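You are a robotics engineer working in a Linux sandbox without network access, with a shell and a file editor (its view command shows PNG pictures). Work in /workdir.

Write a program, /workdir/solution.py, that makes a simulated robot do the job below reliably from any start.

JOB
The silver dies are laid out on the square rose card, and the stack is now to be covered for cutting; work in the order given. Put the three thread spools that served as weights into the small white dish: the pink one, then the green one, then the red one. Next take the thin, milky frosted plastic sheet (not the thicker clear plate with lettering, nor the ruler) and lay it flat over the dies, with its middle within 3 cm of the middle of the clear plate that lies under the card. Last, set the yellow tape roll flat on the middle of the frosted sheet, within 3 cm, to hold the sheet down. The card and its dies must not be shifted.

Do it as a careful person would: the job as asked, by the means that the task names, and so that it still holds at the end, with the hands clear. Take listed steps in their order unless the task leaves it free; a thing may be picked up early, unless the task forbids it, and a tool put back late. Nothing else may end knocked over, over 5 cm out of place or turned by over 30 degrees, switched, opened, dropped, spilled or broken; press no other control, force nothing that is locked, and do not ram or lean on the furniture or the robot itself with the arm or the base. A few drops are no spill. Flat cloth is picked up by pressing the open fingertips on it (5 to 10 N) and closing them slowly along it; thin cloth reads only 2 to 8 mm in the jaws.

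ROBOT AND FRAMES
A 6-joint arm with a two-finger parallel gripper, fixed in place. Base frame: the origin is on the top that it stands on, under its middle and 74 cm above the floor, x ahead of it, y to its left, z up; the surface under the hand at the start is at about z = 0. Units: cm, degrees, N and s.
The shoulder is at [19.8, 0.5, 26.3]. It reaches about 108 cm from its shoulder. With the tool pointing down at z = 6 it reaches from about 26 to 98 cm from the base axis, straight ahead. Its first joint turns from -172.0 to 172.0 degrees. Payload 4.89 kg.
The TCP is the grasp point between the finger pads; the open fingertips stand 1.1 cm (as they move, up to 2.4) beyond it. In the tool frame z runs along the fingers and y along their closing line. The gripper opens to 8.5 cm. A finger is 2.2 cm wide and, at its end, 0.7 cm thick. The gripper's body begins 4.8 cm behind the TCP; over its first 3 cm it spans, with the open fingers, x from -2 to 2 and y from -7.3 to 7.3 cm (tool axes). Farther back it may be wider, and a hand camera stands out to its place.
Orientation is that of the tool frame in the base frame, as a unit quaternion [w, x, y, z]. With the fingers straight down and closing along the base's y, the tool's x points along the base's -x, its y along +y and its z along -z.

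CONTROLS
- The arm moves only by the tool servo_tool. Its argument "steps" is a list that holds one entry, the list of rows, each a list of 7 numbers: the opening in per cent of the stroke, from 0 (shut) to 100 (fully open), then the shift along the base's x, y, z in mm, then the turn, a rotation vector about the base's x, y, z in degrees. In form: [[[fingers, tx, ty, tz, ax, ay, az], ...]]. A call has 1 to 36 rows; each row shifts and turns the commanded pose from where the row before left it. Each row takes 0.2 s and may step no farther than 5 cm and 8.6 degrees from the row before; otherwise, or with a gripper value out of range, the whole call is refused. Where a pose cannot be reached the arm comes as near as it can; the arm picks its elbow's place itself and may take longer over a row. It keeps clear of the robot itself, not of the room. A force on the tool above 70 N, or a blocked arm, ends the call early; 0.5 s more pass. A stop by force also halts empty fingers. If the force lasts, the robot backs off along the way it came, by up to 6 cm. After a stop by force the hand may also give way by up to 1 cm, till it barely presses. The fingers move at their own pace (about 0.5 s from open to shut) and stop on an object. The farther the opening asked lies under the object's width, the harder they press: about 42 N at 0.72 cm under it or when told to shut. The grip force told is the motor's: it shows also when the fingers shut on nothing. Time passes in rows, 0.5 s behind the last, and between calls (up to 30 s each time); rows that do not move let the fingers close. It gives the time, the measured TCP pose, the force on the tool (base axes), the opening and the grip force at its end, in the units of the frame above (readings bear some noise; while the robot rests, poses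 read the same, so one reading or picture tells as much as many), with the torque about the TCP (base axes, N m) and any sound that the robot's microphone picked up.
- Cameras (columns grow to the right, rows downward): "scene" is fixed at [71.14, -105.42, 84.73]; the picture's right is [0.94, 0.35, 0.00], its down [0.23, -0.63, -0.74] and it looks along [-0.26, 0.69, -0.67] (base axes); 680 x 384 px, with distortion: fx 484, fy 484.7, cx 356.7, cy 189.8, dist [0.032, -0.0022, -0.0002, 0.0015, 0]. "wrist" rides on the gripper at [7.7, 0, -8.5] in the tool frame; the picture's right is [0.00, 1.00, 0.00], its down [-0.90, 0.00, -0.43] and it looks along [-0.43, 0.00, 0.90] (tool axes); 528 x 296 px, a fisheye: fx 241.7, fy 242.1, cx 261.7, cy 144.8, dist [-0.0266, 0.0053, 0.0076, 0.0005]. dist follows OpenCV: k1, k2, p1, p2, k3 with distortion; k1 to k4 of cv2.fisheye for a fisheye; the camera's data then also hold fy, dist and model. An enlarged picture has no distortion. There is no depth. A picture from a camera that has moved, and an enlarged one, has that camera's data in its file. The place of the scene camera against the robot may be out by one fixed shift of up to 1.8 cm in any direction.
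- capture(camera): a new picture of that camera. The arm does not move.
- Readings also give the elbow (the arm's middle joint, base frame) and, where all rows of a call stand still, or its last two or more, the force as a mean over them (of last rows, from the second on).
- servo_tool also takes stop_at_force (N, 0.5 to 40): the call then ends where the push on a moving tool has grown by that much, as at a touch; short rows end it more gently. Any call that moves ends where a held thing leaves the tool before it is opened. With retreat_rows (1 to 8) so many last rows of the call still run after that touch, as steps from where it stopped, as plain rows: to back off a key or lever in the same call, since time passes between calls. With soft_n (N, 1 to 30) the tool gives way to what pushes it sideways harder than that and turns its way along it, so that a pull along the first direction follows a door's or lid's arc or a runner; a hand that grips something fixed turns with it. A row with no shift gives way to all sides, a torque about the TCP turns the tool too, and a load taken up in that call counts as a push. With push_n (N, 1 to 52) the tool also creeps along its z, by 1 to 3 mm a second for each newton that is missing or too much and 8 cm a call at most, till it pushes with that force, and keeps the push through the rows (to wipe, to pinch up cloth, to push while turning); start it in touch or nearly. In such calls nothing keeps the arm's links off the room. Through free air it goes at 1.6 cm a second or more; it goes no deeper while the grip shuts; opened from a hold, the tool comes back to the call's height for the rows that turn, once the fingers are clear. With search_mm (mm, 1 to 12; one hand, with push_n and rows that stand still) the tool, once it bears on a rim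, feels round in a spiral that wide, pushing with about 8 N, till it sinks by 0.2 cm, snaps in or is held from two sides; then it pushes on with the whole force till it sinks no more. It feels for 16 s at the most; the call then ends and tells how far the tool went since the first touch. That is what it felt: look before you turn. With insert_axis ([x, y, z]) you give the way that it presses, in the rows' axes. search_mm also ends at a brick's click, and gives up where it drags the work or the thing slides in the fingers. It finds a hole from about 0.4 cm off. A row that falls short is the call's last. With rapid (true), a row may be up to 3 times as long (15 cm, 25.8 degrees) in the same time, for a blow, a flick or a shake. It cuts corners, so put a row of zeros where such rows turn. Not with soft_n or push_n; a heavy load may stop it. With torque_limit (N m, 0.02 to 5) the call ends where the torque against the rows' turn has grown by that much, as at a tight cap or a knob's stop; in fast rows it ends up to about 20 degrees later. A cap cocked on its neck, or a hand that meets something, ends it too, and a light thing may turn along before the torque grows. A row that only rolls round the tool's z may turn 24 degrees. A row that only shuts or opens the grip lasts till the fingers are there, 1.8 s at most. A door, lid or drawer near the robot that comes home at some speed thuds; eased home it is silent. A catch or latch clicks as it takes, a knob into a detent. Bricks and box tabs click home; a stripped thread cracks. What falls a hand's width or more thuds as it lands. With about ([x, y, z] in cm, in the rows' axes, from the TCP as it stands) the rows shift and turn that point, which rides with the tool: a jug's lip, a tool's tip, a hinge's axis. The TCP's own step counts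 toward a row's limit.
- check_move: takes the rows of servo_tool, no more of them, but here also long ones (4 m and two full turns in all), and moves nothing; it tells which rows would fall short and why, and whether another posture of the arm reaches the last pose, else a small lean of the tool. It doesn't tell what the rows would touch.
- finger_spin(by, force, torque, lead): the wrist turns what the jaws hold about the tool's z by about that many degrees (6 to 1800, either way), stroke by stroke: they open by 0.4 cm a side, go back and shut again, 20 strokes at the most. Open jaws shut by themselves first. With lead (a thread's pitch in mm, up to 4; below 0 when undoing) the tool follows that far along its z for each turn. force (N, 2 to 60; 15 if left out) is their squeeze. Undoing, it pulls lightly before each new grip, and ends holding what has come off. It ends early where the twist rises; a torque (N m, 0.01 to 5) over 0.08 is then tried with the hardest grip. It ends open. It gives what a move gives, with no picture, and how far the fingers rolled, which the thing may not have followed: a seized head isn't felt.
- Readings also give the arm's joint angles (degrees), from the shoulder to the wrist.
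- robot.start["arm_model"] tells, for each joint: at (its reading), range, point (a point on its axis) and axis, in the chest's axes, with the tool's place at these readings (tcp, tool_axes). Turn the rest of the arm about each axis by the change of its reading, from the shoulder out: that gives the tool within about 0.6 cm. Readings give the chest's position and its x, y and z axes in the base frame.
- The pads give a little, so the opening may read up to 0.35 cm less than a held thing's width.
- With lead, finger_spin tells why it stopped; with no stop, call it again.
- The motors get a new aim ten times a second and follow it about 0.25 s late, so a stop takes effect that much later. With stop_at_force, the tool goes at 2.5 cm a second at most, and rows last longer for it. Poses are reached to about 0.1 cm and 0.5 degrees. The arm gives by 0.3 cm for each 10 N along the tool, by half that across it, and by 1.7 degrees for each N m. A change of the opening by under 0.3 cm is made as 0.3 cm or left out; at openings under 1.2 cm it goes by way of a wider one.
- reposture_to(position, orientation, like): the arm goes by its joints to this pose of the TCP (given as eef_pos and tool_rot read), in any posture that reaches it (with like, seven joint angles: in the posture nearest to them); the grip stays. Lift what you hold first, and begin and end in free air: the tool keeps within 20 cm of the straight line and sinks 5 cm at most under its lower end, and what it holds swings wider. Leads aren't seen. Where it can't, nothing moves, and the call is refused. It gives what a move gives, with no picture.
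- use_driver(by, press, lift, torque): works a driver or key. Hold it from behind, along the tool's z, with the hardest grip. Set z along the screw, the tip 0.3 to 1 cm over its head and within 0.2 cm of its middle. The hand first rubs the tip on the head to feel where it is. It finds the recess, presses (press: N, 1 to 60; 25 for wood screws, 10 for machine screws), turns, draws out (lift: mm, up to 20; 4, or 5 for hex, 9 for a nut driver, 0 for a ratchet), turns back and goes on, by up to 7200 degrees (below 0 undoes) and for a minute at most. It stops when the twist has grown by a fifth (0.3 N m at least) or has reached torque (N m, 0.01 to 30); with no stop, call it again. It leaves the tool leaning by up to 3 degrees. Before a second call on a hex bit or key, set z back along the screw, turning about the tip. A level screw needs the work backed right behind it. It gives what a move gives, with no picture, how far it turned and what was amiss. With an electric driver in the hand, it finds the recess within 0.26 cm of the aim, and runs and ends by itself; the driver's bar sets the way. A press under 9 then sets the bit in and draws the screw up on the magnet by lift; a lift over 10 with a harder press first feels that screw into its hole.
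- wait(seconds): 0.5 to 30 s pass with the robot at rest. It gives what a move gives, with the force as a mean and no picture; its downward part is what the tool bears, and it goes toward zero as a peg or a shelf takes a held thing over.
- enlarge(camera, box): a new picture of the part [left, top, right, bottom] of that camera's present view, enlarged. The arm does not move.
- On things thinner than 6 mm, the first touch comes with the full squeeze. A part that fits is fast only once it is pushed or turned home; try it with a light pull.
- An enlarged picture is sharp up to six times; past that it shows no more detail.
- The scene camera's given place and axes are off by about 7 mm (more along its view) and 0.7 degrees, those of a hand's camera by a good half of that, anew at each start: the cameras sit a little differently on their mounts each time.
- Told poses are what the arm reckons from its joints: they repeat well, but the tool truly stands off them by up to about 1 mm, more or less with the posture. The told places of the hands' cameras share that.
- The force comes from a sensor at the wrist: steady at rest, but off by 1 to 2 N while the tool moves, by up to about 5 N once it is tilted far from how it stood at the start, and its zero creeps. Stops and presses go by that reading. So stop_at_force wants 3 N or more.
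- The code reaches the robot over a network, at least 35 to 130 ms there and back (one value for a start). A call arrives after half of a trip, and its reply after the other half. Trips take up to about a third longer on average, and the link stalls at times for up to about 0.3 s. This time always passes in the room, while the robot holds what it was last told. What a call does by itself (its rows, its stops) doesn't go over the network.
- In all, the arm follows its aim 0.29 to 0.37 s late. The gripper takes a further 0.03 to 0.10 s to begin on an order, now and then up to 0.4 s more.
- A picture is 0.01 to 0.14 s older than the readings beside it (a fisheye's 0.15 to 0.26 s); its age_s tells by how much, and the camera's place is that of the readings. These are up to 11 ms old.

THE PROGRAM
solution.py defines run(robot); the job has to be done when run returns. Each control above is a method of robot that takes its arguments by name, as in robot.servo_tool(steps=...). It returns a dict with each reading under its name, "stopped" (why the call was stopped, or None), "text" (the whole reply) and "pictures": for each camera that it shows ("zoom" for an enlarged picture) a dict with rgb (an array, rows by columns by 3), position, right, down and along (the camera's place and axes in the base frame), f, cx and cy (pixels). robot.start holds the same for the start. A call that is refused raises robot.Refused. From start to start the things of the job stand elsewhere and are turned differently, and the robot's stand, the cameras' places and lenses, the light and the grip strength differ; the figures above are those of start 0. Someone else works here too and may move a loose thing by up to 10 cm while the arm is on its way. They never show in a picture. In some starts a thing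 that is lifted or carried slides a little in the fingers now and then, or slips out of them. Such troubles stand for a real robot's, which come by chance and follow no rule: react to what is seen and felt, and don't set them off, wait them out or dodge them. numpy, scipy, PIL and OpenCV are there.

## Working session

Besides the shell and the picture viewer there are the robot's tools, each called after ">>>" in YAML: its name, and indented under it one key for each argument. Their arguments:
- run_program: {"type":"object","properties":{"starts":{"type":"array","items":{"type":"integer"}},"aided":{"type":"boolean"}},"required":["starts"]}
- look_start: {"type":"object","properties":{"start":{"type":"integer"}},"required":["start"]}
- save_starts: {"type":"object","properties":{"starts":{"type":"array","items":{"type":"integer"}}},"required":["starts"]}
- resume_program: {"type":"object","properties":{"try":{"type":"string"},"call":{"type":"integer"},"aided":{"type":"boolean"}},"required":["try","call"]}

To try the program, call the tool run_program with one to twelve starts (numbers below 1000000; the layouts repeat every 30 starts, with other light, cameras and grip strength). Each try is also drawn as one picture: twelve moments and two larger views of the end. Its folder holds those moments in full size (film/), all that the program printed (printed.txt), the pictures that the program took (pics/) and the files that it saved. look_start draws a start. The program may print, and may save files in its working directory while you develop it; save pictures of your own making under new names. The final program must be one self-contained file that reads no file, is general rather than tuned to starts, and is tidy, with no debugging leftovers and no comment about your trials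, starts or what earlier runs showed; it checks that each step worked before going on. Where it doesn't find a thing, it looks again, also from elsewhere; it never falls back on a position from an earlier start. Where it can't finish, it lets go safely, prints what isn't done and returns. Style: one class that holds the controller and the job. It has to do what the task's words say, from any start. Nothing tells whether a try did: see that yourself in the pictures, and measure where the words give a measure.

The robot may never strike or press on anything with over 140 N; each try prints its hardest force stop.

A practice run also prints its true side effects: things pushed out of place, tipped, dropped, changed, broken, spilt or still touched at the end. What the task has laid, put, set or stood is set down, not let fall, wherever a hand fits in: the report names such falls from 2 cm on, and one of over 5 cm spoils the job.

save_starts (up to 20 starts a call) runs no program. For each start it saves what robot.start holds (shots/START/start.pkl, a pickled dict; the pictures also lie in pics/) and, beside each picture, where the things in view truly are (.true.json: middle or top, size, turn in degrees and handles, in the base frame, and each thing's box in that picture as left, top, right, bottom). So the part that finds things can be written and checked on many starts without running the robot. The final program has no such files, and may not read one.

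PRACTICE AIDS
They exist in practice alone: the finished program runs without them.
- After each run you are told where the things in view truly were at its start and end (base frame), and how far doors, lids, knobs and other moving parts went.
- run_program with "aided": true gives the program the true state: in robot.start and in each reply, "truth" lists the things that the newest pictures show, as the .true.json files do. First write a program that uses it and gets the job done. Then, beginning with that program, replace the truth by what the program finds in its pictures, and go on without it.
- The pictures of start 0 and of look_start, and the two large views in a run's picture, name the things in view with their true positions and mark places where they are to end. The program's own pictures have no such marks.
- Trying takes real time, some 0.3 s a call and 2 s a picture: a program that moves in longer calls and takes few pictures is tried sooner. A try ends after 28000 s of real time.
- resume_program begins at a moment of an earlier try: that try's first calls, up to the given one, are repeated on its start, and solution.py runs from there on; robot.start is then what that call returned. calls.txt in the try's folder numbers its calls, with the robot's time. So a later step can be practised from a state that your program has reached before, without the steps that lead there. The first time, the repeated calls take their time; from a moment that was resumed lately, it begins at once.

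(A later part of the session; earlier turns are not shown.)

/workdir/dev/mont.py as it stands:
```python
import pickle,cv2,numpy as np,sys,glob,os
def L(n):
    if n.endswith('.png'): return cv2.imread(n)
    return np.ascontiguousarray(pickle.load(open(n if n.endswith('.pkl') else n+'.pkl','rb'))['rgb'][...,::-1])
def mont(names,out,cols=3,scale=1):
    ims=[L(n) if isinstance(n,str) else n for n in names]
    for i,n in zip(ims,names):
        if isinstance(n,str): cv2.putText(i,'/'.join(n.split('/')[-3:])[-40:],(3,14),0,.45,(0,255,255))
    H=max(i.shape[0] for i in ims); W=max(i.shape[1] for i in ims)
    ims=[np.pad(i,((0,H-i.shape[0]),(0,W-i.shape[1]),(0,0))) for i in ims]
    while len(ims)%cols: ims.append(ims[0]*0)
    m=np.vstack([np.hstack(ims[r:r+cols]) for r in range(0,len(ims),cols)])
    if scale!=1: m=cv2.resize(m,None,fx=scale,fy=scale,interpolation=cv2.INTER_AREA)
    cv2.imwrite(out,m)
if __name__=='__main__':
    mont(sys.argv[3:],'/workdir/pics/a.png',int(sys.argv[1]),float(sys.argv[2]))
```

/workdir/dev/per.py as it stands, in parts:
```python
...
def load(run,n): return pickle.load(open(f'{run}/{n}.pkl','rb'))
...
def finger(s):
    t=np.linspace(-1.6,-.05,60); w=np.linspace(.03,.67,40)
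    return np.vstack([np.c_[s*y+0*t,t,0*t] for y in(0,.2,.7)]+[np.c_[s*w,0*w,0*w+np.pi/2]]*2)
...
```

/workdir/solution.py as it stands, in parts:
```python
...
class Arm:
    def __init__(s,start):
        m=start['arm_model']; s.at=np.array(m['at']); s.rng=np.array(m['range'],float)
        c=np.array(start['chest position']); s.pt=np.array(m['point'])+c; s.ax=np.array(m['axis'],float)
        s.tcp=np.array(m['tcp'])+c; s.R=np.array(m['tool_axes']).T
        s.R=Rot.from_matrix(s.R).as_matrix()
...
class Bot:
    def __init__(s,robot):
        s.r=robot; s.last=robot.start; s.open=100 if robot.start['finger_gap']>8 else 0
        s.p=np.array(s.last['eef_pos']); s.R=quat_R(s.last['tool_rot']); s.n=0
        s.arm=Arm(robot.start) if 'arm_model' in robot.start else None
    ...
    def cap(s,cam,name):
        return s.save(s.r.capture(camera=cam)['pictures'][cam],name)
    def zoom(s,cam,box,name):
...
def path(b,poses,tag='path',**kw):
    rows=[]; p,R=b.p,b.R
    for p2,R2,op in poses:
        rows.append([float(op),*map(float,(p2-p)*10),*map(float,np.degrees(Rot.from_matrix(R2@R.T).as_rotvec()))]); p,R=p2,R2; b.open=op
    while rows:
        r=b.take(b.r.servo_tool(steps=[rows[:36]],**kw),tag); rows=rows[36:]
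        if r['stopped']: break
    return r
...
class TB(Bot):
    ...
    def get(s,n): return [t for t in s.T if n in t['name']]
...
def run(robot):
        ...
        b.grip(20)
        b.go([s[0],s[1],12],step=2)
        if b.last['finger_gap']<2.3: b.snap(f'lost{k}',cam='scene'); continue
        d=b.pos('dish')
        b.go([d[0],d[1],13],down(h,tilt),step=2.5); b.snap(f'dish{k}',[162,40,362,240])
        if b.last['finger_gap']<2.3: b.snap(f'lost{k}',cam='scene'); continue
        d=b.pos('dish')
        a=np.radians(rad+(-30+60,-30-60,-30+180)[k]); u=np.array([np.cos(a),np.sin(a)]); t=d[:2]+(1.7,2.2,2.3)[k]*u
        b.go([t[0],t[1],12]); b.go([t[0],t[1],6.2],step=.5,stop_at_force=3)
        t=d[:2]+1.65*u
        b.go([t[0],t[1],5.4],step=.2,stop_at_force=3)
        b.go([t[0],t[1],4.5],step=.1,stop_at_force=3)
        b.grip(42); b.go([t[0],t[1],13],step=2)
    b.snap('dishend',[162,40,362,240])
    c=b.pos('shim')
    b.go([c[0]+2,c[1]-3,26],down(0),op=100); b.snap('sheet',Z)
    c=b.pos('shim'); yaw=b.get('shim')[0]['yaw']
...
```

```bash
cd /workdir/dev && cat > main.py <<'E'
"""Clear the spools off the dies, cover the dies with the frosted sheet and weigh it down with the tape roll.

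Lengths are in cm and angles in degrees, in the robot's base frame. Things are found by resampling a
picture onto the level plane in which their outline lies and matching that outline, at its true size,
against the directions of the edges there.
"""
from types import SimpleNamespace

import cv2
import numpy as np
from scipy.optimize import least_squares
from scipy.spatial.transform import Rotation

UP = np.array([0.0, 0.0, 1.0])

# The hand
STROKE = 8.5
FINGERTIP_SEEN = np.array([0.0, 0.85, 1.0])  # between the open tips on the camera's side, as tool (y, z, x)
WRIST_BOX = [130, 4, 394, 268]
FIRST_JOINT_LEAD = {'down': -8, 'rolled': -8, 'edge': -27, 'level': -25}
POSTURES = {'down': [0, 50, 0, 65, 110, 90, -8], 'rolled': [0, 60, 0, 50, 110, 90, 160],
            'edge': [0, 70, 0, 40, 30, 25, 90], 'level': [0, 46, 0, 95, 51, -44, 90]}

# The things
SPOOLS = ('pink', 'green', 'red')
SPOOL_RADIUS, SPOOL_BORE, SPOOL_HEIGHT = 1.4, 0.33, 4.3
DISH_RADIUS, DISH_RIM, DISH_FLOOR = 5.6, 3.45, 0.75
TAPE_RADIUS, TAPE_BORE, TAPE_HEIGHT = 2.45, 1.57, 1.5
SHEET_WIDTH, SHEET_LENGTH = 15.5, 22.9  # the clear plate has the same size
PLATE_HEIGHT, STACK_HEIGHT = 0.45, 0.7
TOLERANCE = 3.0

# Colours as (green / red, blue / red) after white balance
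PALETTE = {'pale': (1.0, 1.0), 'pink': (0.6, 0.71), 'green': (1.7, 1.07), 'red': (0.36, 0.36),
           'magenta': (0.41, 0.7), 'yellow': (0.85, 0.48), 'brown': (0.81, 0.67)}


def turn(axis, degrees):
    return Rotation.from_rotvec(np.radians(degrees) * np.asarray(axis, float)).as_matrix()


def towards(degrees):
    """The level unit vector with this bearing."""
    return turn(UP, degrees)[:, 0]


def bearing(vector):
    return np.degrees(np.arctan2(vector[1], vector[0]))


def apart(a, b):
    """The level distance between two points."""
    return np.linalg.norm((a - b)[:2])


def at_height(point, z):
    return np.array([point[0], point[1], z])


def facing(yaw, reference):
    """Of the two directions of an axis, the one nearer to the reference."""
    return reference + (yaw - reference + 90) % 180 - 90


def fingers_down(heading, tilt=0):
    """Fingers down, leaning by tilt towards the heading, with the camera behind them."""
    return turn(UP, heading) @ turn([0, -1, 0], tilt) @ np.diag([-1.0, 1.0, -1.0])


def fingers_level(heading):
    """Fingers level, one above the other, with the camera on their right."""
    return np.column_stack([towards(heading - 90), -UP, towards(heading)])


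def tip_reach(gap):
    """How far the fingertips stand beyond the TCP; the fingers swing on links."""
    return np.sqrt(5.7 ** 2 - (gap / 2 - 0.55) ** 2) - 3.3


def circles(*radii):
    """An outline is an array of rows (x, y, direction of the edge's normal in radians)."""
    angle = np.linspace(0, 2 * np.pi, 180, endpoint=False)
    return np.vstack([np.c_[r * np.cos(angle), r * np.sin(angle), angle] for r in radii])


def lines(*segments):
    """The outline made of straight pieces (x0, y0, x1, y1)."""
    return np.vstack([np.c_[np.linspace((x0, y0), (x1, y1), 150), np.full(150, np.arctan2(x1 - x0, y0 - y1))]
                      for x0, y0, x1, y1 in segments])


def rectangle(width, length):
    """The outline of a rectangle with its width along x, less the rounded corners."""
    x, y, cut = width / 2, length / 2, 0.96
    return lines(*[(s * x, -cut * y, s * x, cut * y) for s in (-1, 1)],
                 *[(-cut * x, s * y, cut * x, s * y) for s in (-1, 1)])


def sample(view, points, blur=0.5):
    """The colours that a view shows at a grid of points, and which of the points are in the picture."""
    local = (points - view.origin) @ view.axes.T
    pixels = (view.focal * local[..., :2] / np.maximum(local[..., 2:], 0.1) + view.centre).astype(np.float32)
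    inside = ((pixels > 1) & (pixels < np.array(view.rgb.shape[1::-1]) - 2)).all(-1) & (local[..., 2] > 0.1)
    rgb = cv2.GaussianBlur(view.rgb, (0, 0), blur)
    return cv2.remap(rgb, pixels, None, cv2.INTER_LINEAR, borderMode=cv2.BORDER_REPLICATE), inside


def plan(view, centre, half, cell):
    """The view resampled onto the level square round centre: colours, visibility and the points."""
    ticks = cell * np.arange(-int(half / cell), int(half / cell) + 1)
    points = centre + np.stack(np.meshgrid(ticks, ticks, 0.0), -1)[:, :, 0]
    blur = max(0.5, 0.4 * cell * view.focal / np.linalg.norm(centre - view.origin))
    return (*sample(view, points, blur), points)


def has_colour(rgb, name):
    """Where the nearest colour of the palette is the named one."""
    tint = np.log(rgb[..., 1:] + 1) - np.log(rgb[..., :1] + 1)
    miss = {key: np.linalg.norm(tint - np.log(value), axis=-1) for key, value in PALETTE.items()}
    return miss[name] <= np.minimum(np.min(list(miss.values()), axis=0), 0.45)


def colour_share(view, points, name):
    rgb, inside = sample(view, np.array([points]))
    return np.mean(has_colour(rgb, name) & inside)


def edge_field(image, inside):
    """Edge directions as two planes, cosine and sine of the doubled angle, weighted down where they are noise."""
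    gx, gy = (np.atleast_3d(cv2.Sobel(image, -1, *order)) for order in ((1, 0), (0, 1)))
    cos, sin, energy = (cv2.GaussianBlur(plane.sum(2), (0, 0), 1.0)
                        for plane in (gx * gx - gy * gy, 2 * gx * gy, gx * gx + gy * gy))
    return np.array([cos, sin]) * inside / (energy + 6 * np.median(energy[inside]) + 1e-6)


def correlate(field, outline, yaw, cell):
    """For each cell, how well (up to 1) the edges follow the outline when it is laid there, turned by yaw."""
    cells = outline[:, :2] @ turn(UP, yaw)[:2, :2].T / cell
    doubled = 2 * (outline[:, 2] + np.radians(yaw))
    half = int(np.abs(cells).max()) + 2
    corner = np.floor(cells).astype(int)
    score = 0
    for plane, weight in zip(field, (np.cos(doubled), np.sin(doubled))):
        kernel = np.zeros((2 * half + 1, 2 * half + 1), np.float32)
        for step in ((0, 0), (0, 1), (1, 0), (1, 1)):
            column, row = (corner + step + half).T
            np.add.at(kernel, (row, column), weight * (1 - np.abs(cells - corner - step)).prod(1) / len(cells))
        score = score + cv2.filter2D(plane, -1, kernel, borderType=cv2.BORDER_CONSTANT)
    return score


def match(view, outline, near, reach, cell, yaws=(0,), count=1, bright=False):
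    """The best places for an outline within reach of near, at its height. With bright, thin light lines count extra."""
    size = np.linalg.norm(outline[:, :2], axis=1).max()
    image, inside, points = plan(view, near, reach + size + 4 * cell, cell)
    if inside.sum() < 100:
        return []
    field = edge_field(image, inside)
    if bright:
        disc = cv2.getStructuringElement(cv2.MORPH_ELLIPSE, (2 * int(0.3 / cell) + 3,) * 2)
        field = (field + edge_field(cv2.morphologyEx(np.log(image.mean(2) + 10), cv2.MORPH_TOPHAT, disc), inside)) / 2
    scores = np.array([correlate(field.astype(np.float32), outline, yaw, cell) for yaw in yaws])
    best = scores.max(0) * (np.linalg.norm(points - near, axis=2) <= reach)
    found = []
    while len(found) < count and best.max() > 0:
        peak = np.unravel_index(best.argmax(), best.shape)
        index = scores[:, peak[0], peak[1]].argmax()
        distance = np.linalg.norm(points - points[peak], axis=2)
        weight = np.maximum(scores[index] - 0.7 * best[peak], 0) * (distance < 5 * cell)
        found.append(SimpleNamespace(at=np.tensordot(weight, points, 2) / weight.sum(), yaw=yaws[index], score=best[peak]))
        best[distance < size / 2] = 0
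    return found


def find(view, outline, near, reach, cell, turns=False, count=1, bright=False):
    """Match coarsely, then once more finely round each of the places."""
    coarse = match(view, outline, near, reach, cell, np.arange(0, 180, 2.0) if turns else (0,), count, bright)
    fine = np.arange(-1.5, 1.6, 0.5) if turns else np.zeros(1)
    found = [hit for rough in coarse
             for hit in match(view, outline, rough.at, 3 * cell, cell / 2.5, rough.yaw + fine, 1, bright)]
    return sorted(found, key=lambda hit: -hit.score)


def patches(view, colour, near, reach, cell):
    """The patches of one colour, largest first, each with its middle, area and the bearing of its long axis."""
    image, inside, points = plan(view, near, reach, cell)
    mask = (has_colour(image, colour) & inside).astype(np.uint8)
    count, labels = cv2.connectedComponents(cv2.morphologyEx(mask, cv2.MORPH_OPEN, np.ones((5, 5))))
    found = []
    for label in range(1, count):
        patch = points[labels == label]
        long_axis = np.linalg.eigh(np.cov(patch[:, :2].T))[1][:, 1]
        found.append(SimpleNamespace(at=patch.mean(0), area=len(patch) * cell ** 2, yaw=bearing(long_axis)))
    return sorted(found, key=lambda patch: -patch.area)


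def ring_points(centre, radius):
    return [centre + radius * towards(angle) for angle in range(0, 360, 10)]


class DieCoverer:
    """The arm's controller and the job."""

    def __init__(self, robot):
        self.robot = robot
        self.model = robot.start['arm_model']
        self.chest = np.array(robot.start['chest position'], float)
        self.pivot = self.chest + self.model['point'][0]
        self.asked_gap = STROKE
        self.camera_offset = None
        self.seen = {}
        self.read(robot.start)

    # ---------------------------------------------------------------- the arm

    def read(self, reply):
        """Take in a reply's readings; True if the call ran to its end."""
        w, x, y, z = reply['tool_rot']
        self.position = np.array(reply['eef_pos'], float)
        self.rotation = Rotation.from_quat([x, y, z, w]).as_matrix()
        self.gap = reply['finger_gap']
        return not reply.get('stopped')

    def follow(self, poses, **guard):
        """Pass through poses (position, rotation, gap), one a row; False if the arm was stopped."""
        rows, position, rotation = [], self.position, self.rotation
        for next_position, next_rotation, gap in poses:
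            twist = np.degrees(Rotation.from_matrix(next_rotation @ rotation.T).as_rotvec())
            rows.append([float(v) for v in (100 * gap / STROKE, *10 * (next_position - position), *twist)])
            position, rotation, self.asked_gap = next_position, next_rotation, gap
        return all(self.read(self.robot.servo_tool(steps=[rows[i:i + 36]], **guard)) for i in range(0, len(rows), 36))

    def move(self, position, rotation=None, gap=None, step=3.0, **guard):
        """Go straight to a pose, by at most step cm a row."""
        rotation = self.rotation if rotation is None else rotation
        gap = self.asked_gap if gap is None else gap
        shift, twist = position - self.position, Rotation.from_matrix(rotation @ self.rotation.T).as_rotvec()
        count = int(max(np.linalg.norm(shift) / step, np.degrees(np.linalg.norm(twist)) / min(7, 3 * step))) + 1
        return self.follow([(self.position + part * shift, Rotation.from_rotvec(part * twist).as_matrix() @ self.rotation, gap)
                            for part in np.arange(1, count + 1) / count], **guard)

    def set_gap(self, gap):
        self.follow([(self.position, self.rotation, gap)] * 3)

    def rise(self, z):
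        if self.position[2] < z - 0.5:
            self.move(at_height(self.position, z), step=2)

    def holds(self, width):
        return self.gap > self.asked_gap + 0.03 and abs(self.gap - width) < 0.4

    def heading_to(self, point):
        return bearing(point - self.pivot)

    def tool_pose(self, joints):
        """Forward kinematics."""
        position = self.chest + self.model['tcp']
        rotation = np.array(self.model['tool_axes'], float).T
        for angle, zero, point, axis in reversed(list(zip(joints, *(self.model[key] for key in ('at', 'point', 'axis'))))):
            swing = turn(axis, angle - zero)
            position = self.chest + point + swing @ (position - self.chest - point)
            rotation = swing @ rotation
        return position, rotation

    def joints_for(self, position, rotation, posture):
        """Joint angles for a pose in the named posture, or None if it isn't within easy reach."""
        def miss(joints):
            reached, turned = self.tool_pose(joints)
            return np.r_[reached - position, 20 * (turned - rotation).ravel()]

        low, high = np.array(self.model['range'], float).T
        real = np.linalg.norm(self.model['axis'], axis=1) > 0
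        low, high = np.where(real, low + 4, -1), np.where(real, high - 4, 1)
        low[3] += 6  # a stretched elbow is slow and soft
        seed = np.array(POSTURES[posture], float)
        seed[0] = self.heading_to(position) + FIRST_JOINT_LEAD[posture]
        fit = least_squares(miss, np.clip(seed, low, high), bounds=(low, high), max_nfev=40)
        return fit.x * real if np.linalg.norm(fit.fun) < 0.2 else None

    def swing(self, position, rotation, posture):
        """Go by the joints, through free air, to a pose in the named posture."""
        joints = self.joints_for(position, rotation, posture)
        if joints is None:
            raise RuntimeError('the arm does not reach far enough')
        x, y, z, w = Rotation.from_matrix(rotation).as_quat().tolist()
        return self.read(self.robot.reposture_to(position=position.tolist(), orientation=[w, x, y, z], like=joints.tolist()))

    def least_tilt(self, pose_at, posture, tilts):
        """The first of the tilts at which the arm reaches pose_at(tilt)."""
        return next((tilt for tilt in tilts if self.joints_for(*pose_at(tilt), posture) is not None), tilts[-1])

    # ---------------------------------------------------------------- seeing

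    def picture(self, camera='wrist'):
        """A new white-balanced view without distortion."""
        height, width = self.robot.start['pictures'][camera]['rgb'].shape[:2]
        box = WRIST_BOX if camera == 'wrist' else [0, 0, width, height]
        shot = self.robot.enlarge(camera=camera, box=box)['pictures']['zoom']
        rgb = shot['rgb'].astype(np.float32)
        whiteness = rgb.min(2)
        white = np.median(rgb[whiteness >= np.percentile(whiteness, 80)], axis=0)
        view = SimpleNamespace(rgb=rgb * (white.mean() / white), origin=np.array(shot['position'], float),
                               axes=np.array([shot['right'], shot['down'], shot['along']], float),
                               focal=shot['f'], centre=np.array([shot['cx'], shot['cy']]))
        if camera == 'wrist':
            if self.camera_offset is None:
                self.camera_offset = self.measure_camera(view)
            if self.camera_offset is not None:
                view.origin = self.position + self.camera_offset @ view.axes
        return view

    def measure_camera(self, view):
        """The hand camera's true offset from the TCP, in its own axes, from where it sees the open fingertips."""
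        if self.gap < STROKE - 0.2:
            return None
        frame = self.rotation[:, [1, 2, 0]]
        local = SimpleNamespace(**{**vars(view), 'origin': (view.origin - self.position) @ frame, 'axes': view.axes @ frame})
        tips = []
        for side in (-1, 1):
            end = (0, 0, side * 0.7, 0)
            outline = lines(*[(side * x, -1.6, side * x, 0) for x in (0, 0.2, 0.7)], end, end)
            tips += match(local, outline, FINGERTIP_SEEN + [side * self.gap / 2, 0, 0], 1.6, 0.025)
        if len(tips) < 2 or min(tip.score for tip in tips) < 0.45 or abs(tips[0].at[1] - tips[1].at[1]) > 0.3:
            return None
        scale = self.gap / apart(tips[0].at, tips[1].at)
        return local.axes @ (FINGERTIP_SEEN + scale * (local.origin - (tips[0].at + tips[1].at) / 2))

    def look(self, target, height=30, aside=0):
        """Bring the empty hand over a place and take a view of it."""
        def pose_at(tilt):
            rotation = fingers_down(self.heading_to(target) + aside, tilt)
            return at_height(target, 0) - rotation @ [-6, 0, height], rotation

        self.rise(16)
        if self.asked_gap < STROKE:
            self.set_gap(STROKE)
        self.swing(*pose_at(self.least_tilt(pose_at, 'down', range(0, 50, 10))), 'down')
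        return self.picture()

    def floor_at(self, point):
        """The height of what a thing stands on at this place."""
        plate, dish = self.seen.get('plate'), self.seen.get('dish')
        if plate and (np.abs((point - plate.at) @ turn(UP, plate.yaw))[:2] < [SHEET_WIDTH / 2, SHEET_LENGTH / 2]).all():
            return STACK_HEIGHT
        return DISH_FLOOR if dish and apart(point, dish.at) < DISH_RADIUS else 0.0

    def standing(self, view, outline, height, near, reach, cell, **options):
        """Matches of an outline that lies at a height over the floor, wherever that is."""
        found = find(view, outline, at_height(near, self.floor_at(near) + height), reach, cell, **options)
        for hit in found:
            ray = hit.at - view.origin
            hit.at = hit.at + ray * (self.floor_at(hit.at) + height - hit.at[2]) / ray[2]
        return found

    def spool_tops(self, view, near, reach):
        found = self.standing(view, circles(SPOOL_RADIUS, SPOOL_BORE), SPOOL_HEIGHT, near, reach, 0.08, count=4)
        return [top for top in found if top.score > 0.5]

    def sightings(self, name, view, near, reach):
        """Where a view shows the named thing within reach of near, best first."""
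        if name in SPOOLS:
            def thread(top):
                side = bearing(view.origin - top)
                return [top + 1.2 * towards(side + a) - depth * UP for a in (-30, 0, 30) for depth in (1.8, 2.3, 2.8, 3.3)]
            return [top for top in self.spool_tops(view, near, reach) if colour_share(view, thread(top.at), name) > 0.5]
        if name == 'dish':
            found = find(view, circles(DISH_RADIUS, DISH_RADIUS - 0.28), at_height(near, DISH_RIM), reach, 0.15, count=3)
            return [d for d in found if d.score > 0.33 and colour_share(view, ring_points(d.at, DISH_RADIUS - 0.3), 'pale') > 0.5]
        if name == 'tape':
            found = self.standing(view, circles(TAPE_RADIUS, TAPE_BORE), TAPE_HEIGHT, near, reach, 0.12, count=3)
            return [t for t in found if t.score > 0.4 and colour_share(view, ring_points(t.at, 2.0), 'yellow') > 0.5]
        outline = rectangle(SHEET_WIDTH, SHEET_LENGTH)
        if name == 'plate':
            found = find(view, outline, at_height(near, PLATE_HEIGHT), reach, 0.2, turns=True, count=3, bright=True)
            return [p for p in found if p.score > 0.5 and self.spool_tops(view, p.at, SHEET_LENGTH / 2)]
        found = self.standing(view, outline, 0.05, near, reach, 0.2, turns=True, count=3, bright=self.floor_at(near) > 0)
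        return [s for s in found if s.score > 0.55]

    def spot(self, name, near, reach, view=None):
        """The named thing as seen from where the hand is, or None."""
        found = self.sightings(name, view or self.picture(), near, reach)
        if found:
            self.seen[name] = found[0]
        return found[0] if found else None

    def hints(self, name):
        """Rough places where the scene camera shows something like the named thing."""
        view, reach = self.picture('scene'), 60
        middle = at_height(self.pivot, 0) + 55 * towards(self.heading_to(view.origin - view.axes[2] * view.origin[2] / view.axes[2, 2]))
        if name == 'plate':
            found = patches(view, 'magenta', middle, reach, 0.5)[:1]
        elif name == 'sheet':
            found = match(view, rectangle(SHEET_WIDTH, SHEET_LENGTH), middle, reach, 0.35, range(0, 180, 3), 20)
            found = [s for s in found if colour_share(view, ring_points(s.at, 4) + ring_points(s.at, 8), 'pale') > 0.9]
        elif name in SPOOLS:
            found = [p for p in patches(view, name, middle + 2 * UP, reach, 0.15) if 2 < p.area < 25]
        else:
            found = self.sightings(name, view, middle, reach)
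        return [hint.at for hint in found[:3]]

    def places_to_look(self, name):
        """Where the thing was last, then where the scene camera hints, then all over the arm's reach."""
        last = self.seen.get(name) or (self.seen['plate'] if name in SPOOLS else None)
        if last:
            yield last.at, 0
        yield from ((hint, 0) for hint in self.hints(name))
        if last:
            yield last.at, 40
        sweep = [self.pivot + radius * towards(angle) for radius in (58, 86) for angle in range(-80, 41, 20)]
        yield from ((place, 0) for place in sorted(sweep, key=lambda p: apart(p, last.at if last else self.position)))

    def locate(self, name):
        """Search with the empty hand until the thing is seen near the middle of a view."""
        for place, aside in self.places_to_look(name):
            if not 35 < apart(place, self.pivot) < 118:
                continue
            view = self.look(place, aside=aside)
            found = self.spot(name, place, 16, view)
            if found and apart(found.at, place) > 8:
                view = self.look(found.at)
                found = self.spot(name, found.at, 4, view)
            if found:
                found.view = view
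                return found
        raise RuntimeError(f'the {name}{" spool" * (name in SPOOLS)} is not to be found')

    # ---------------------------------------------------------------- the spools

    def take_spool(self, colour, tilt):
        """Lift a standing spool by its upper end, centred so that the die under it isn't dragged."""
        top = self.locate(colour).at
        self.move(top + 7 * UP, fingers_down(self.heading_to(top), tilt), gap=4.7)
        spool = self.spot(colour, top, 3)
        if not spool:
            return False
        self.move(spool.at + 6 * UP)
        if not self.move(spool.at, step=1, stop_at_force=4):
            return False
        tops = self.spool_tops(self.picture(), spool.at, 0.8)
        if not tops:
            return False
        if apart(tops[0].at, self.position) > 0.03:
            self.move(tops[0].at)
        self.set_gap(1.7)
        self.rise(STACK_HEIGHT + 2 * SPOOL_HEIGHT + 2)
        return self.holds(2 * SPOOL_RADIUS)

    def stand_spool(self, slot, tilt):
        """Stand the held spool in the dish. Three just fit on its floor, so later ones come in from the side."""
        side, twist, entry = ((30, 0, 1.7), (-90, 30, 2.2), (150, -30, 2.3))[slot]
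        rest = DISH_FLOOR + SPOOL_HEIGHT
        dish = self.seen['dish']
        for attempt in range(4):
            rotation = fingers_down(self.slot_heading + twist, tilt)
            self.move(at_height(dish.at, 12), rotation, step=2.5)
            dish = self.holds(2 * SPOOL_RADIUS) and self.spot('dish', dish.at, 12)
            if not dish:
                return False
            out = towards(self.slot_heading + side)
            wide, snug = dish.at + (entry + 0.2 * attempt) * out, dish.at + 1.65 * out
            self.move(at_height(wide, 11))
            if self.move(at_height(wide, rest + 1.15), step=0.5, stop_at_force=3) or self.position[2] < rest + 1.5:
                now = self.spot('dish', dish.at, 12)
                if now and apart(now.at, dish.at) < 0.6:
                    if self.move(at_height(snug, rest + 0.35), step=0.2, stop_at_force=3):
                        self.move(at_height(snug, rest - 0.8), step=0.1, stop_at_force=3)
                    self.set_gap(3.6)
                    self.rise(13)
                    return True
                dish = now or dish
            self.rise(12)
        return False

    def spools_in_dish(self):
        dish = self.locate('dish')
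        return len(self.spool_tops(dish.view, dish.at, DISH_RADIUS - 1))

    def clear_spools(self):
        self.slot_heading = self.heading_to(self.locate('dish').at)
        for slot, colour in enumerate(SPOOLS):
            for _ in range(4):
                beyond = at_height(self.seen['dish'].at + 6 * towards(self.slot_heading), 12)
                tilt = self.least_tilt(lambda t: (beyond, fingers_down(self.slot_heading, t)), 'down', range(0, 25, 5))
                if self.take_spool(colour, tilt) and self.stand_spool(slot, tilt) and self.spools_in_dish() > slot:
                    break
            else:
                raise RuntimeError(f'the {colour} spool could not be put into the dish')

    # ---------------------------------------------------------------- the sheet

    def table_edge(self, view, near):
        """A point on the table's edge and the edge's bearing, such that the table lies on its left."""
        for edge in find(view, lines((0, -15, 0, 15)), at_height(near, 0), 16, 0.2, turns=True, count=6):
            inward = towards(facing(edge.yaw, bearing(self.pivot - edge.at)))
            strip = edge.at + np.linspace(-14, 14, 50)[:, None] * np.cross(inward, UP)
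            (table, floor), _ = sample(view, np.array([strip + 1.5 * inward, strip - 1.5 * inward]), 2)
            if edge.score > 0.7 and np.median(table) > 1.1 * np.median(floor):
                return SimpleNamespace(at=edge.at, yaw=bearing(inward) - 90)
        return None

    def sheet_grip(self, sheet, edge):
        """The pose of level fingers on a long side of the sheet where it overhangs, or None if there is no room."""
        yaw = facing(sheet.yaw, edge.yaw)
        if not 20 < yaw - edge.yaw < 55:
            return None
        side, along, outward = sheet.at - SHEET_WIDTH / 2 * towards(yaw), towards(yaw - 90), towards(edge.yaw - 90)
        offset = (3.8 - (side - edge.at) @ outward) / (along @ outward)
        rotation = fingers_level(edge.yaw + 16)
        position = at_height(side + offset * along, 0.05) + 0.5 * rotation[:, 2]
        if not 3 < offset < SHEET_LENGTH / 2 - 1.5 or self.joints_for(position, rotation, 'edge') is None:
            return None
        return position, rotation

    def take_sheet(self, position, rotation, edge):
        """Slide the level fingers over and under the overhanging corner, pinch it and bring it in over the table."""
        entry = position - 6 * towards(edge.yaw)
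        self.set_gap(3.8)
        self.swing(entry + 14 * UP, rotation, 'edge')
        if self.move(entry, rotation, step=2, stop_at_force=8) and self.move(position, rotation, step=1, stop_at_force=6):
            self.set_gap(0)
            if self.holds(0.08):
                self.move(position + 4 * UP, rotation, step=1)
                self.move(position + 10 * UP + turn(UP, edge.yaw) @ [3, 9, 0], rotation, step=1.5)
                return self.holds(0.08)
        self.move(at_height(entry, self.position[2]), gap=3.8, step=1)
        return False

    def lay_sheet(self, sheet, position, rotation):
        """Rest the sheet's far side on the stack, then let its near side slide down the lower finger."""
        plate = self.seen['plate']
        yaw = facing(plate.yaw, self.heading_to(plate.at) + 30)
        swivel = turn(UP, yaw - facing(sheet.yaw, bearing(rotation[:, 2])))
        level, grip = swivel @ rotation, swivel @ at_height(position - sheet.at, 0)
        across, along = towards(yaw), towards(yaw + 90)
        hinge = at_height(plate.at, STACK_HEIGHT) + (SHEET_WIDTH / 2 - 0.3) * across
        side = (grip @ along) * along - SHEET_WIDTH * across
        inset = level.T @ (side + SHEET_WIDTH / 2 * across - grip)

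        def pinched(lift):
            return hinge + lift * UP + turn(along, 18) @ (grip - SHEET_WIDTH / 2 * across), turn(along, 18) @ level

        def resting(slope, finger_slope, gap):
            tool = turn(along, finger_slope) @ level
            pad = inset + [0, gap / 2, tip_reach(gap) - tip_reach(0)]
            return hinge + turn(along, slope) @ side - tool @ pad, tool, gap

        self.swing(at_height(plate.at + grip, 12), level, 'level')
        if self.holds(0.08):
            self.move(*pinched(3), step=1)
        if self.holds(0.08):
            self.move(*pinched(0.2), step=0.5, stop_at_force=5)
        if self.holds(0.08):
            self.follow([resting(17, 18, 1.5)] * 2)
            self.follow([resting(17 - 5 * t, 18 + 4 * t, 1.5 + 3.5 * t) for t in np.linspace(0.1, 1, 10)])
            self.follow([resting(12 - 4 * t, 22 + 8 * t, 5) for t in np.linspace(0.125, 1, 8)], stop_at_force=6)
            self.move(self.position - 4.5 * across, step=0.2)
        self.move(at_height(self.position - 2.5 * across, 19), step=2)
        self.seen['sheet'].at = plate.at

    def cover_dies(self):
        plate, edge = self.seen['plate'], None
        for _ in range(5):
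            sheet = self.locate('sheet')
            if apart(sheet.at, plate.at) < TOLERANCE - 0.7:
                return
            edge = edge or self.table_edge(sheet.view, sheet.at)
            grip = edge and self.sheet_grip(sheet, edge)
            if not grip:
                break
            if self.take_sheet(*grip, edge):
                self.lay_sheet(sheet, *grip)
        raise RuntimeError('the sheet could not be laid on the dies')

    # ---------------------------------------------------------------- the tape roll

    def take_tape(self, top):
        """Grip the roll across, with the hand rolled so that its camera stays clear of the table when it leans."""
        def pose_at(tilt):
            rotation = fingers_down(heading, tilt) @ turn(UP, 180)
            tips = top + (0.25 - TAPE_HEIGHT + 0.44 * np.sin(np.radians(tilt))) * UP
            return tips - rotation @ [-0.66, 0, tip_reach(2 * TAPE_RADIUS)], rotation

        heading = self.heading_to(top) + 10
        tilt = self.least_tilt(pose_at, 'rolled', range(10, 65, 5))
        position, rotation = pose_at(tilt)
        self.swing(position + 12 * UP - 5 * rotation[:, 2], rotation, 'rolled')
        for height, guard in ((4, {}), (0, {'stop_at_force': 5})):
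            tape = self.spot('tape', top, 1.5)
            if not tape:
                return False
            top = tape.at
            if not self.move(pose_at(tilt)[0] + height * UP, rotation, gap=6.8, step=2 if height else 0.5, **guard):
                return False
        if not self.spot('tape', top, 0.8):
            return False
        self.set_gap(3.8)
        return self.holds(2 * TAPE_RADIUS)

    def set_tape(self, target):
        """Carry the held roll low over the table and set it down on the target."""
        top, dish = self.seen['tape'].at, self.seen['dish'].at
        hold = self.position - top
        way = np.linspace(top, target, 20)
        lift = 7.0 if min(apart(point, dish) for point in way) < 14 else 3.0
        for place in (top, target):
            self.move(at_height(place, TAPE_HEIGHT + lift) + hold, step=2)
            self.seen['tape'].at = self.position - hold
            if not self.holds(2 * TAPE_RADIUS):
                return
        held = find(self.picture(), circles(TAPE_RADIUS, TAPE_BORE), self.position - hold, 2, 0.1)
        if held and held[0].score > 0.4:
            hold = self.position - held[0].at
        self.move(at_height(target, STACK_HEIGHT + TAPE_HEIGHT + 1.2) + hold, step=0.5, stop_at_force=3)
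        self.move(at_height(target, STACK_HEIGHT + TAPE_HEIGHT - 0.5) + hold, step=0.1, stop_at_force=3)
        self.set_gap(6)

    def weigh_down(self):
        for _ in range(5):
            sheet, tape = self.seen['sheet'], self.locate('tape')
            if apart(tape.at, sheet.at) < TOLERANCE - 1:
                return
            if self.take_tape(tape.at):
                self.set_tape(sheet.at)
        raise RuntimeError('the tape roll could not be set on the sheet')

    # ---------------------------------------------------------------- the job

    def let_go(self):
        """Set down whatever is held and bring the hand clear."""
        if self.gap > self.asked_gap + 0.03:
            self.move(at_height(self.position, 2), step=0.5, stop_at_force=4)
            self.set_gap(min(self.gap + 2, STROKE))
        self.rise(20)

    def run(self):
        steps = [('finding the plate', lambda: self.locate('plate')), ('putting the spools into the dish', self.clear_spools),
                 ('laying the sheet on the dies', self.cover_dies), ('setting the tape roll on the sheet', self.weigh_down)]
        for index, (_, step) in enumerate(steps):
            try:
                step()
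            except (RuntimeError, self.robot.Refused) as reason:
                print(f'Not done: {", ".join(name for name, _ in steps[index:])} ({reason}).')
                self.let_go()
                return
        print('Done.')


def run(robot):
    DieCoverer(robot).run()
E
cat > hook.py <<'E'


# ======== dev hook
import sys as _sys, pickle as _pk, time as _tm, inspect as _in
_log = open('log.txt', 'w', buffering=1)
np.set_printoptions(precision=2, suppress=True, linewidth=200)
def _p(*a): print(*a, file=_log)
def _who():
    return '/'.join(f.function for f in _in.stack()[2:9][::-1] if f.function not in ('run','follow','<genexpr>','call','<lambda>','<module>','_sight','__call__'))
class _Proxy:
    def __init__(s, r): s.r = r; s.start = r.start; s.Refused = r.Refused; s.n = 0; s.prev = {}; s.T = r.start.get('truth') or []; s.job = None; s.inject = None
    def __getattr__(s, name):
        f = getattr(s.r, name)
        def call(**kw):
            if s.inject: s.inject(s, name, kw, _who())
            r = f(**kw); s.n += 1
            if 'eef_pos' in r: _p(s.n, _who(), r['time_s'], 'p', r['eef_pos'], 'F', r['wrist_force'], 'gap', r['finger_gap'], ('STOP ' + str(r['stopped'])[:70]) if r['stopped'] else '')
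            else:
                pic = dict(r['pictures']['zoom']); j = s.job
                pic.update(tcp=j.position, R=j.rotation, gap=j.gap, off=j.camera_offset, truth=r.get('truth'), who=_who(), cam=kw['camera'], seen={k: (v.at, v.yaw) for k, v in j.seen.items()})
                _pk.dump(pic, open(f'p{s.n:03d}.pkl', 'wb')); _p(s.n, _who(), 'PIC', kw['camera'])
            s.T = r.get('truth') or s.T; k = 0
            for t in s.T:
                if 'centre' not in t or 'yaw' not in t: continue
                nm = t['name']; v = (t['centre'], t['yaw'], t['tilt'])
                if 'spool' in nm: continue
                if nm in s.prev and s.prev[nm] != v: _p('      MOVED', nm, v)
                s.prev[nm] = v
            sp = [(t['centre'], t['tilt']) for t in s.T if 'spool' in t['name']]
            if sp and sp != s.prev.get('sp'): _p('      SPOOLS', sp); s.prev['sp'] = sp
            return r
        return call
_s0 = DieCoverer.sightings
def _sight(self, name, view, near, reach):
    o = _s0(self, name, view, near, reach); _p('   see', name, [(h.at, round(float(h.yaw), 1), round(float(h.score), 2)) for h in o]); return o
DieCoverer.sightings = _sight
_f0 = find
def find(view, outline, near, reach, cell, **kw):
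    o = _f0(view, outline, near, reach, cell, **kw); _p('      find', round(float(np.abs(outline[:, :2]).max()), 1), *[f'{h.at[:2]}{h.yaw:.0f}:{h.score:.2f}' for h in o]); return o
INJECT = None
def run(robot):
    px = _Proxy(robot); px.inject = INJECT; job = DieCoverer(px); px.job = job; t = _tm.process_time()
    job.run(); _p('offset', job.camera_offset, 'cpu', _tm.process_time() - t)
E
cat main.py hook.py > ../solution.py; python3 -c "
import pickle,sys; sys.path.insert(0,'.')
import main,numpy as np,time
class R: start=pickle.load(open('../shots/1/start.pkl','rb'))
j=main.DieCoverer(R); print(j.model); print(j.pivot,j.tool_pose(R.start['joint angles']),j.position)
for p,Rm,po in (([65,-48,12],main.fingers_down(-40),'down'),([95,-48,12],main.fingers_down(-40),'down'),([21.9,-72.1,.05],main.fingers_level(16),'edge'),([57,-57,12],main.fingers_level(-23),'level')):
    t=time.time(); print(j.joints_for(np.array(p,float),Rm,po),time.time()-t)
"
```

```text
{'at': [-78.59, -11.85, 0.0, 121.46, 109.54, 90.01, -78.62], 'range': [[-170.0, 170.0], [-95.0, 112.0], [0.0, 0.0], [2.0, 164.0], [-66.0, 273.0], [-170.0, 170.0], [-175.0, 175.0]], 'point': [[6.0, 0.0, 0.0], [19.53, 2.73, 0.0], [19.53, 2.73, 0.0], [4.96, 8.69, 41.6], [12.26, -27.51, 28.44], [24.71, -24.99, 28.44], [26.69, -34.79, 18.43]], 'axis': [[0.0, 0.0, 1.0], [0.9803, 0.1978, 0.0], [0.0, 0.0, 0.0], [0.9803, 0.1978, 0.0], [-0.9803, -0.1978, 0.0], [-0.1978, 0.9803, 0.0012], [-0.0005, 0.0012, -1.0]], 'slides': [False, False, False, False, False, False, False], 'tcp': [26.68, -34.77, 4.23], 'tool_axes': [[-1.0, -0.0005, 0.0005], [-0.0005, 1.0, 0.0012], [-0.0005, 0.0012, -1.0]]}
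[ 6.00e+00 -1.00e-02  2.63e+01] (array([ 26.67029237, -34.74417989,  30.45704587]), array([[-9.99999947e-01,  2.46526909e-05, -7.77094381e-04],
       [ 2.25627753e-05,  9.99994864e-01,  3.45888346e-03],
       [ 7.77776612e-04,  3.45861535e-03, -9.99994561e-01]])) [ 26.68 -34.77  30.52]
[-49.2738192   46.42141431   0.          73.22930144 119.65057125
  89.99587393  -9.27462538] 0.041198015213012695
None 0.03957343101501465
[-105.09339886   89.26747205    0.           26.05352651   25.35517639
   31.08398045   90.02539611] 0.04044008255004883
[-72.80576431  48.5489849   -0.          97.2477285   55.79226489
 -40.18940741  89.99481689] 0.0428919792175293
```

>>> run_program:
  starts: [1]
  aided: true

```text
start 1: the program ran to its end; ended at 113 s after 80 calls; force stops 0; side effects: none; picture: runs/014_start1/film.png
truly, at the start (base frame, cm): thread spool middle [67.7, -48.3, 2.8], turned 0.0 degrees; small white dish middle [86.0, -21.0, 1.8], turned 7.0 degrees; thread spool middle [74.1, -50.7, 2.8], turned 0.0 degrees; thread spool middle [71.3, -41.0, 2.8], turned 0.0 degrees; frosted plastic shim middle [27.6, -61.0, 0.0], turned 38.0 degrees; stack of plate, topper and dies top [69.9, -48.2, 0.7], turned -1.0 degrees; washi tape roll middle [93.5, -35.9, 0.8], turned 18.0 degrees; clear grid ruler middle [32.6, -36.5, 0.1], turned 113.0 degrees; blue ball stylus middle [55.8, -20.6, 0.5], turned 3.0 degrees
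truly, at the end (base frame, cm): thread spool middle [87.7, -20.5, 2.9], turned 24.0 degrees; small white dish middle [86.0, -21.0, 1.8], turned 7.0 degrees; thread spool middle [85.8, -22.6, 2.9], turned 60.0 degrees; thread spool middle [85.0, -19.9, 2.9], turned -9.0 degrees; frosted plastic shim middle [27.6, -61.0, 0.0], turned 38.0 degrees; stack of plate, topper and dies top [69.9, -48.2, 0.7], turned -1.0 degrees; washi tape roll middle [93.5, -35.9, 0.8], turned 18.0 degrees; cutter power button middle [-14.4, -42.3, 11.9], slid to -0.0 (shut 0.0, open 0.2); cutter pause button middle [-14.4, -38.8, 11.9], slid to -0.0 (shut 0.0, open 0.2); cutter reverse button middle [-14.4, -35.2, 11.9], slid to -0.0 (shut 0.0, open 0.2); smooth top plate middle [-0.5, -58.5, 0.2], turned 89.0 degrees; die cutting machine middle [-13.0, -36.5, 6.1], turned 0.0 degrees; purple embossing mat middle [-27.5, -58.2, 0.1], turned 91.0 degrees
truly, parts that move: cutter power button slides from 0 (shut) to 2 (open) mm: -0 at the start, -0 to -0 on the way, -0 at the end; cutter pause button slides from 0 (shut) to 2 (open) mm: -0 at the start, -0 to -0 on the way, -0 at the end; cutter reverse button slides from 0 (shut) to 2 (open) mm: -0 at the start, -0 to -0 on the way, -0 at the end
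Not done: laying the sheet on the dies, setting the tape roll on the sheet (the sheet could not be laid on the dies).
```

```bash
cd /workdir/runs/014_start1; cut -c1-200 log.txt | sed -n '1,62p;/cover_dies/,$p' | head -100
```

```text
1 locate/places_to_look/hints/picture PIC scene
      SPOOLS [([67.7, -48.3, 2.8], 0), ([74.1, -50.7, 2.8], 0), ([71.3, -41.0, 2.8], 0)]
2 locate/look/swing 3.5 p [63.55, -40.92, 30.01] F [0.2, 0.7, 0.0] gap 8.53 
3 locate/look/picture PIC wrist
      find 11.4 [ 69.84 -47.94]178:0.50 [ 69.73 -55.58]0:0.26 [ 60.99 -42.11]2:0.24
   see plate []
4 locate/look/swing 7.8 p [45.91, -33.45, 30.0] F [0.2, 0.2, 0.5] gap 8.53 
5 locate/look/picture PIC wrist
      find 11.4 [ 43.31 -27.65]114:0.25 [ 60.97 -42.06]1:0.24 [ 43.2  -36.77]22:0.23
   see plate []
6 locate/look/swing 11.4 p [67.34, -51.47, 29.94] F [-0.7, 0.6, 0.4] gap 8.53 
7 locate/look/picture PIC wrist
      find 11.4 [ 70. -48.]179:0.58 [ 69.84 -55.41]-0:0.29 [ 76.16 -41.98]1:0.19
      find 1.4 [ 67.85 -48.19]0:0.88 [ 74.41 -50.69]0:0.74 [ 71.57 -40.74]0:0.66 [ 73.36 -50.49]0:0.23
   see plate [(array([ 70.  , -48.  ,   0.45]), 179.0, 0.58)]
8 clear_spools/locate/places_to_look/hints/picture PIC scene
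      find 5.6 [ 86.8  -22.34]0:0.76 [ 87.17 -20.08]0:0.20 [ 69.73 -40.3 ]0:0.19
   see dish [(array([ 86.8 , -22.34,   3.45]), 0.0, 0.76)]
9 clear_spools/locate/look/swing 14.8 p [81.11, -20.55, 29.98] F [-0.2, 0.3, -0.3] gap 8.53 
10 clear_spools/locate/look/picture PIC wrist
      find 5.6 [ 85.97 -20.75]0:0.74 [ 95.15 -34.8 ]0:0.22 [ 95.32 -25.9 ]0:0.18
   see dish [(array([ 85.97, -20.75,   3.45]), 0.0, 0.74)]
11 clear_spools/take_spool/locate/look/swing 16.6 p [65.16, -44.47, 29.96] F [1.0, 1.0, 0.5] gap 8.53 
12 clear_spools/take_spool/locate/look/picture PIC wrist
      find 1.4 [ 67.53 -48.18]0:0.86 [ 73.93 -50.62]0:0.72 [ 71.14 -40.92]0:0.59 [ 66.77 -47.42]0:0.29
   see pink [(array([ 67.53, -48.18,   5.  ]), 0.0, 0.86)]
13 clear_spools/take_spool/move 19.0 p [67.6, -48.12, 11.96] F [0.6, 1.4, -0.4] gap 4.72 
14 clear_spools/take_spool/spot/picture PIC wrist
      find 1.4 [ 67.59 -48.18]0:0.84 [ 66.69 -47.55]0:0.25 [ 66.67 -46.59]0:0.16 [ 69.51 -50.09]0:0.13
   see pink [(array([ 67.59, -48.18,   5.  ]), 0.0, 0.84)]
15 clear_spools/take_spool/move 20.1 p [67.57, -48.19, 11.08] F [0.8, 0.8, 0.2] gap 4.72 
16 clear_spools/take_spool/move 23.3 p [67.59, -48.22, 4.92] F [0.1, 0.8, 0.8] gap 4.72 
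17 _run_code/clear_spools/take_spool/picture PIC wrist
      find 1.4 [ 67.6  -48.19]0:0.61 [ 67.29 -48.82]0:0.15 [ 67.02 -48.54]0:0.14 [ 67.65 -47.51]0:0.13
18 clear_spools/take_spool/set_gap 25.2 p [67.59, -48.22, 4.97] F [0.2, 0.4, 2.0] gap 2.75 
      SPOOLS [([67.7, -48.3, 2.8], 1), ([74.1, -50.7, 2.8], 0), ([71.3, -41.0, 2.8], 0)]
19 clear_spools/take_spool/rise/move 26.8 p [67.57, -48.24, 11.32] F [0.3, 0.5, -1.7] gap 2.75 
      SPOOLS [([67.7, -48.3, 9.1], 1), ([74.1, -50.7, 2.8], 0), ([71.3, -41.0, 2.8], 0)]
20 clear_spools/stand_spool/move 30.3 p [85.93, -20.75, 11.93] F [-0.5, 0.9, -0.8] gap 2.75 
      SPOOLS [([86.0, -20.8, 9.8], 0), ([74.1, -50.7, 2.8], 0), ([71.3, -41.0, 2.8], 0)]
21 clear_spools/stand_spool/spot/picture PIC wrist
      find 5.6 [ 85.93 -20.92]0:0.47 [ 93.44 -22.81]0:0.21 [ 88.06 -32.21]0:0.19
   see dish [(array([ 85.93, -20.92,   3.45]), 0.0, 0.47)]
22 clear_spools/stand_spool/move 31.6 p [87.56, -20.43, 11.03] F [0.1, 1.5, -0.5] gap 2.75 
      SPOOLS [([87.7, -20.5, 8.9], 0), ([74.1, -50.7, 2.8], 0), ([71.3, -41.0, 2.8], 0)]
23 clear_spools/stand_spool/move 34.3 p [87.59, -20.45, 6.28] F [0.2, 0.9, 0.2] gap 2.75 
      SPOOLS [([87.7, -20.5, 4.1], 0), ([74.1, -50.7, 2.8], 0), ([71.3, -41.0, 2.8], 0)]
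24 clear_spools/stand_spool/spot/picture PIC wrist
      find 5.6 [ 85.99 -20.97]0:0.56 [ 95.49 -25.37]0:0.18 [ 96.78 -20.38]0:0.17
   see dish [(array([ 85.99, -20.97,   3.45]), 0.0, 0.56)]
25 clear_spools/stand_spool/move 36.3 p [87.54, -20.52, 5.33] F [0.0, 0.5, 0.2] gap 2.75 
      SPOOLS [([87.7, -20.6, 3.2], 0), ([74.1, -50.7, 2.8], 0), ([71.3, -41.0, 2.8], 0)]
26 clear_spools/stand_spool/move 38.2 p [87.52, -20.53, 5.02] F [-0.4, 0.6, 0.6] gap 2.75 STOP stopped in row 7: the force on the tool changed by as much as was aske
      SPOOLS [([87.7, -20.6, 2.9], 0), ([74.1, -50.7, 2.8], 0), ([71.3, -41.0, 2.8], 0)]
27 clear_spools/stand_spool/set_gap 39.8 p [87.52, -20.53, 5.02] F [-0.5, 0.3, 0.1] gap 3.6 
28 clear_spools/stand_spool/rise/move 41.3 p [87.55, -20.55, 12.98] F [-0.2, 0.8, -0.6] gap 3.6 
29 spools_in_dish/locate/look/rise/move 42.4 p [87.54, -20.54, 16.02] F [0.2, 0.4, -0.7] gap 3.6 
30 clear_spools/spools_in_dish/locate/look/set_gap 44.2 p [87.54, -20.54, 16.01] F [0.3, 0.5, -1.1] gap 8.53 
31 clear_spools/spools_in_dish/locate/look/swing 45.5 p [80.21, -19.42, 30.11] F [-0.7, 1.1, -0.3] gap 8.53 
32 clear_spools/spools_in_dish/locate/look/picture PIC wrist
      find 5.6 [ 85.64 -20.8 ]0:0.63 [ 94.76 -33.43]0:0.26 [ 84.2  -19.05]0:0.14
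   see dish [(array([ 85.64, -20.8 ,   3.45]), 0.0, 0.63)]
78 cover_dies/locate/places_to_look/hints/picture PIC scene
79 cover_dies/locate/look/swing 112.7 p [0.77, -53.86, 29.99] F [1.1, 0.7, -0.1] gap 8.53 
80 cover_dies/locate/look/picture PIC wrist
      find 11.4 [ -0.31 -58.36]89:0.68 [ -8.19 -56.13]1:0.43 [  9.64 -56.08]0:0.33
   see sheet [(array([ -0.31, -58.36,   0.05]), 89.0, 0.68)]
      find 15.0 [ -8.02 -67.96]90:0.86 [ -1.08 -67.97]90:0.83 [  8.07 -68.01]90:0.83 [  2.01 -44.38]90:0.77 [ -6.72 -44.15]89:0.76 [-10.83 -50.26]89:0.68
offset [  0.16  -3.29 -11.58] cpu 12.692938164
```

```bash
cd /workdir/dev; R=../runs/014_start1; python3 mont.py 3 1 $R/p003 $R/p080 $R/p017 $R/p024 $R/p077 $R/p012; grep -n -A3 "^77 " $R/log.txt | cut -c1-200
```

```text
146:77 clear_spools/spools_in_dish/locate/look/picture PIC wrist
147-      find 5.6 [ 85.78 -20.88]0:0.55 [ 94.8  -33.59]0:0.27 [ 87.62 -19.85]0:0.18
148-   see dish [(array([ 85.78, -20.88,   3.45]), 0.0, 0.55)]
149-      find 1.4 [ 85.48 -22.39]0:0.84 [ 87.43 -20.38]0:0.84 [ 84.73 -19.73]0:0.69 [ 83.64 -19.52]0:0.17
```

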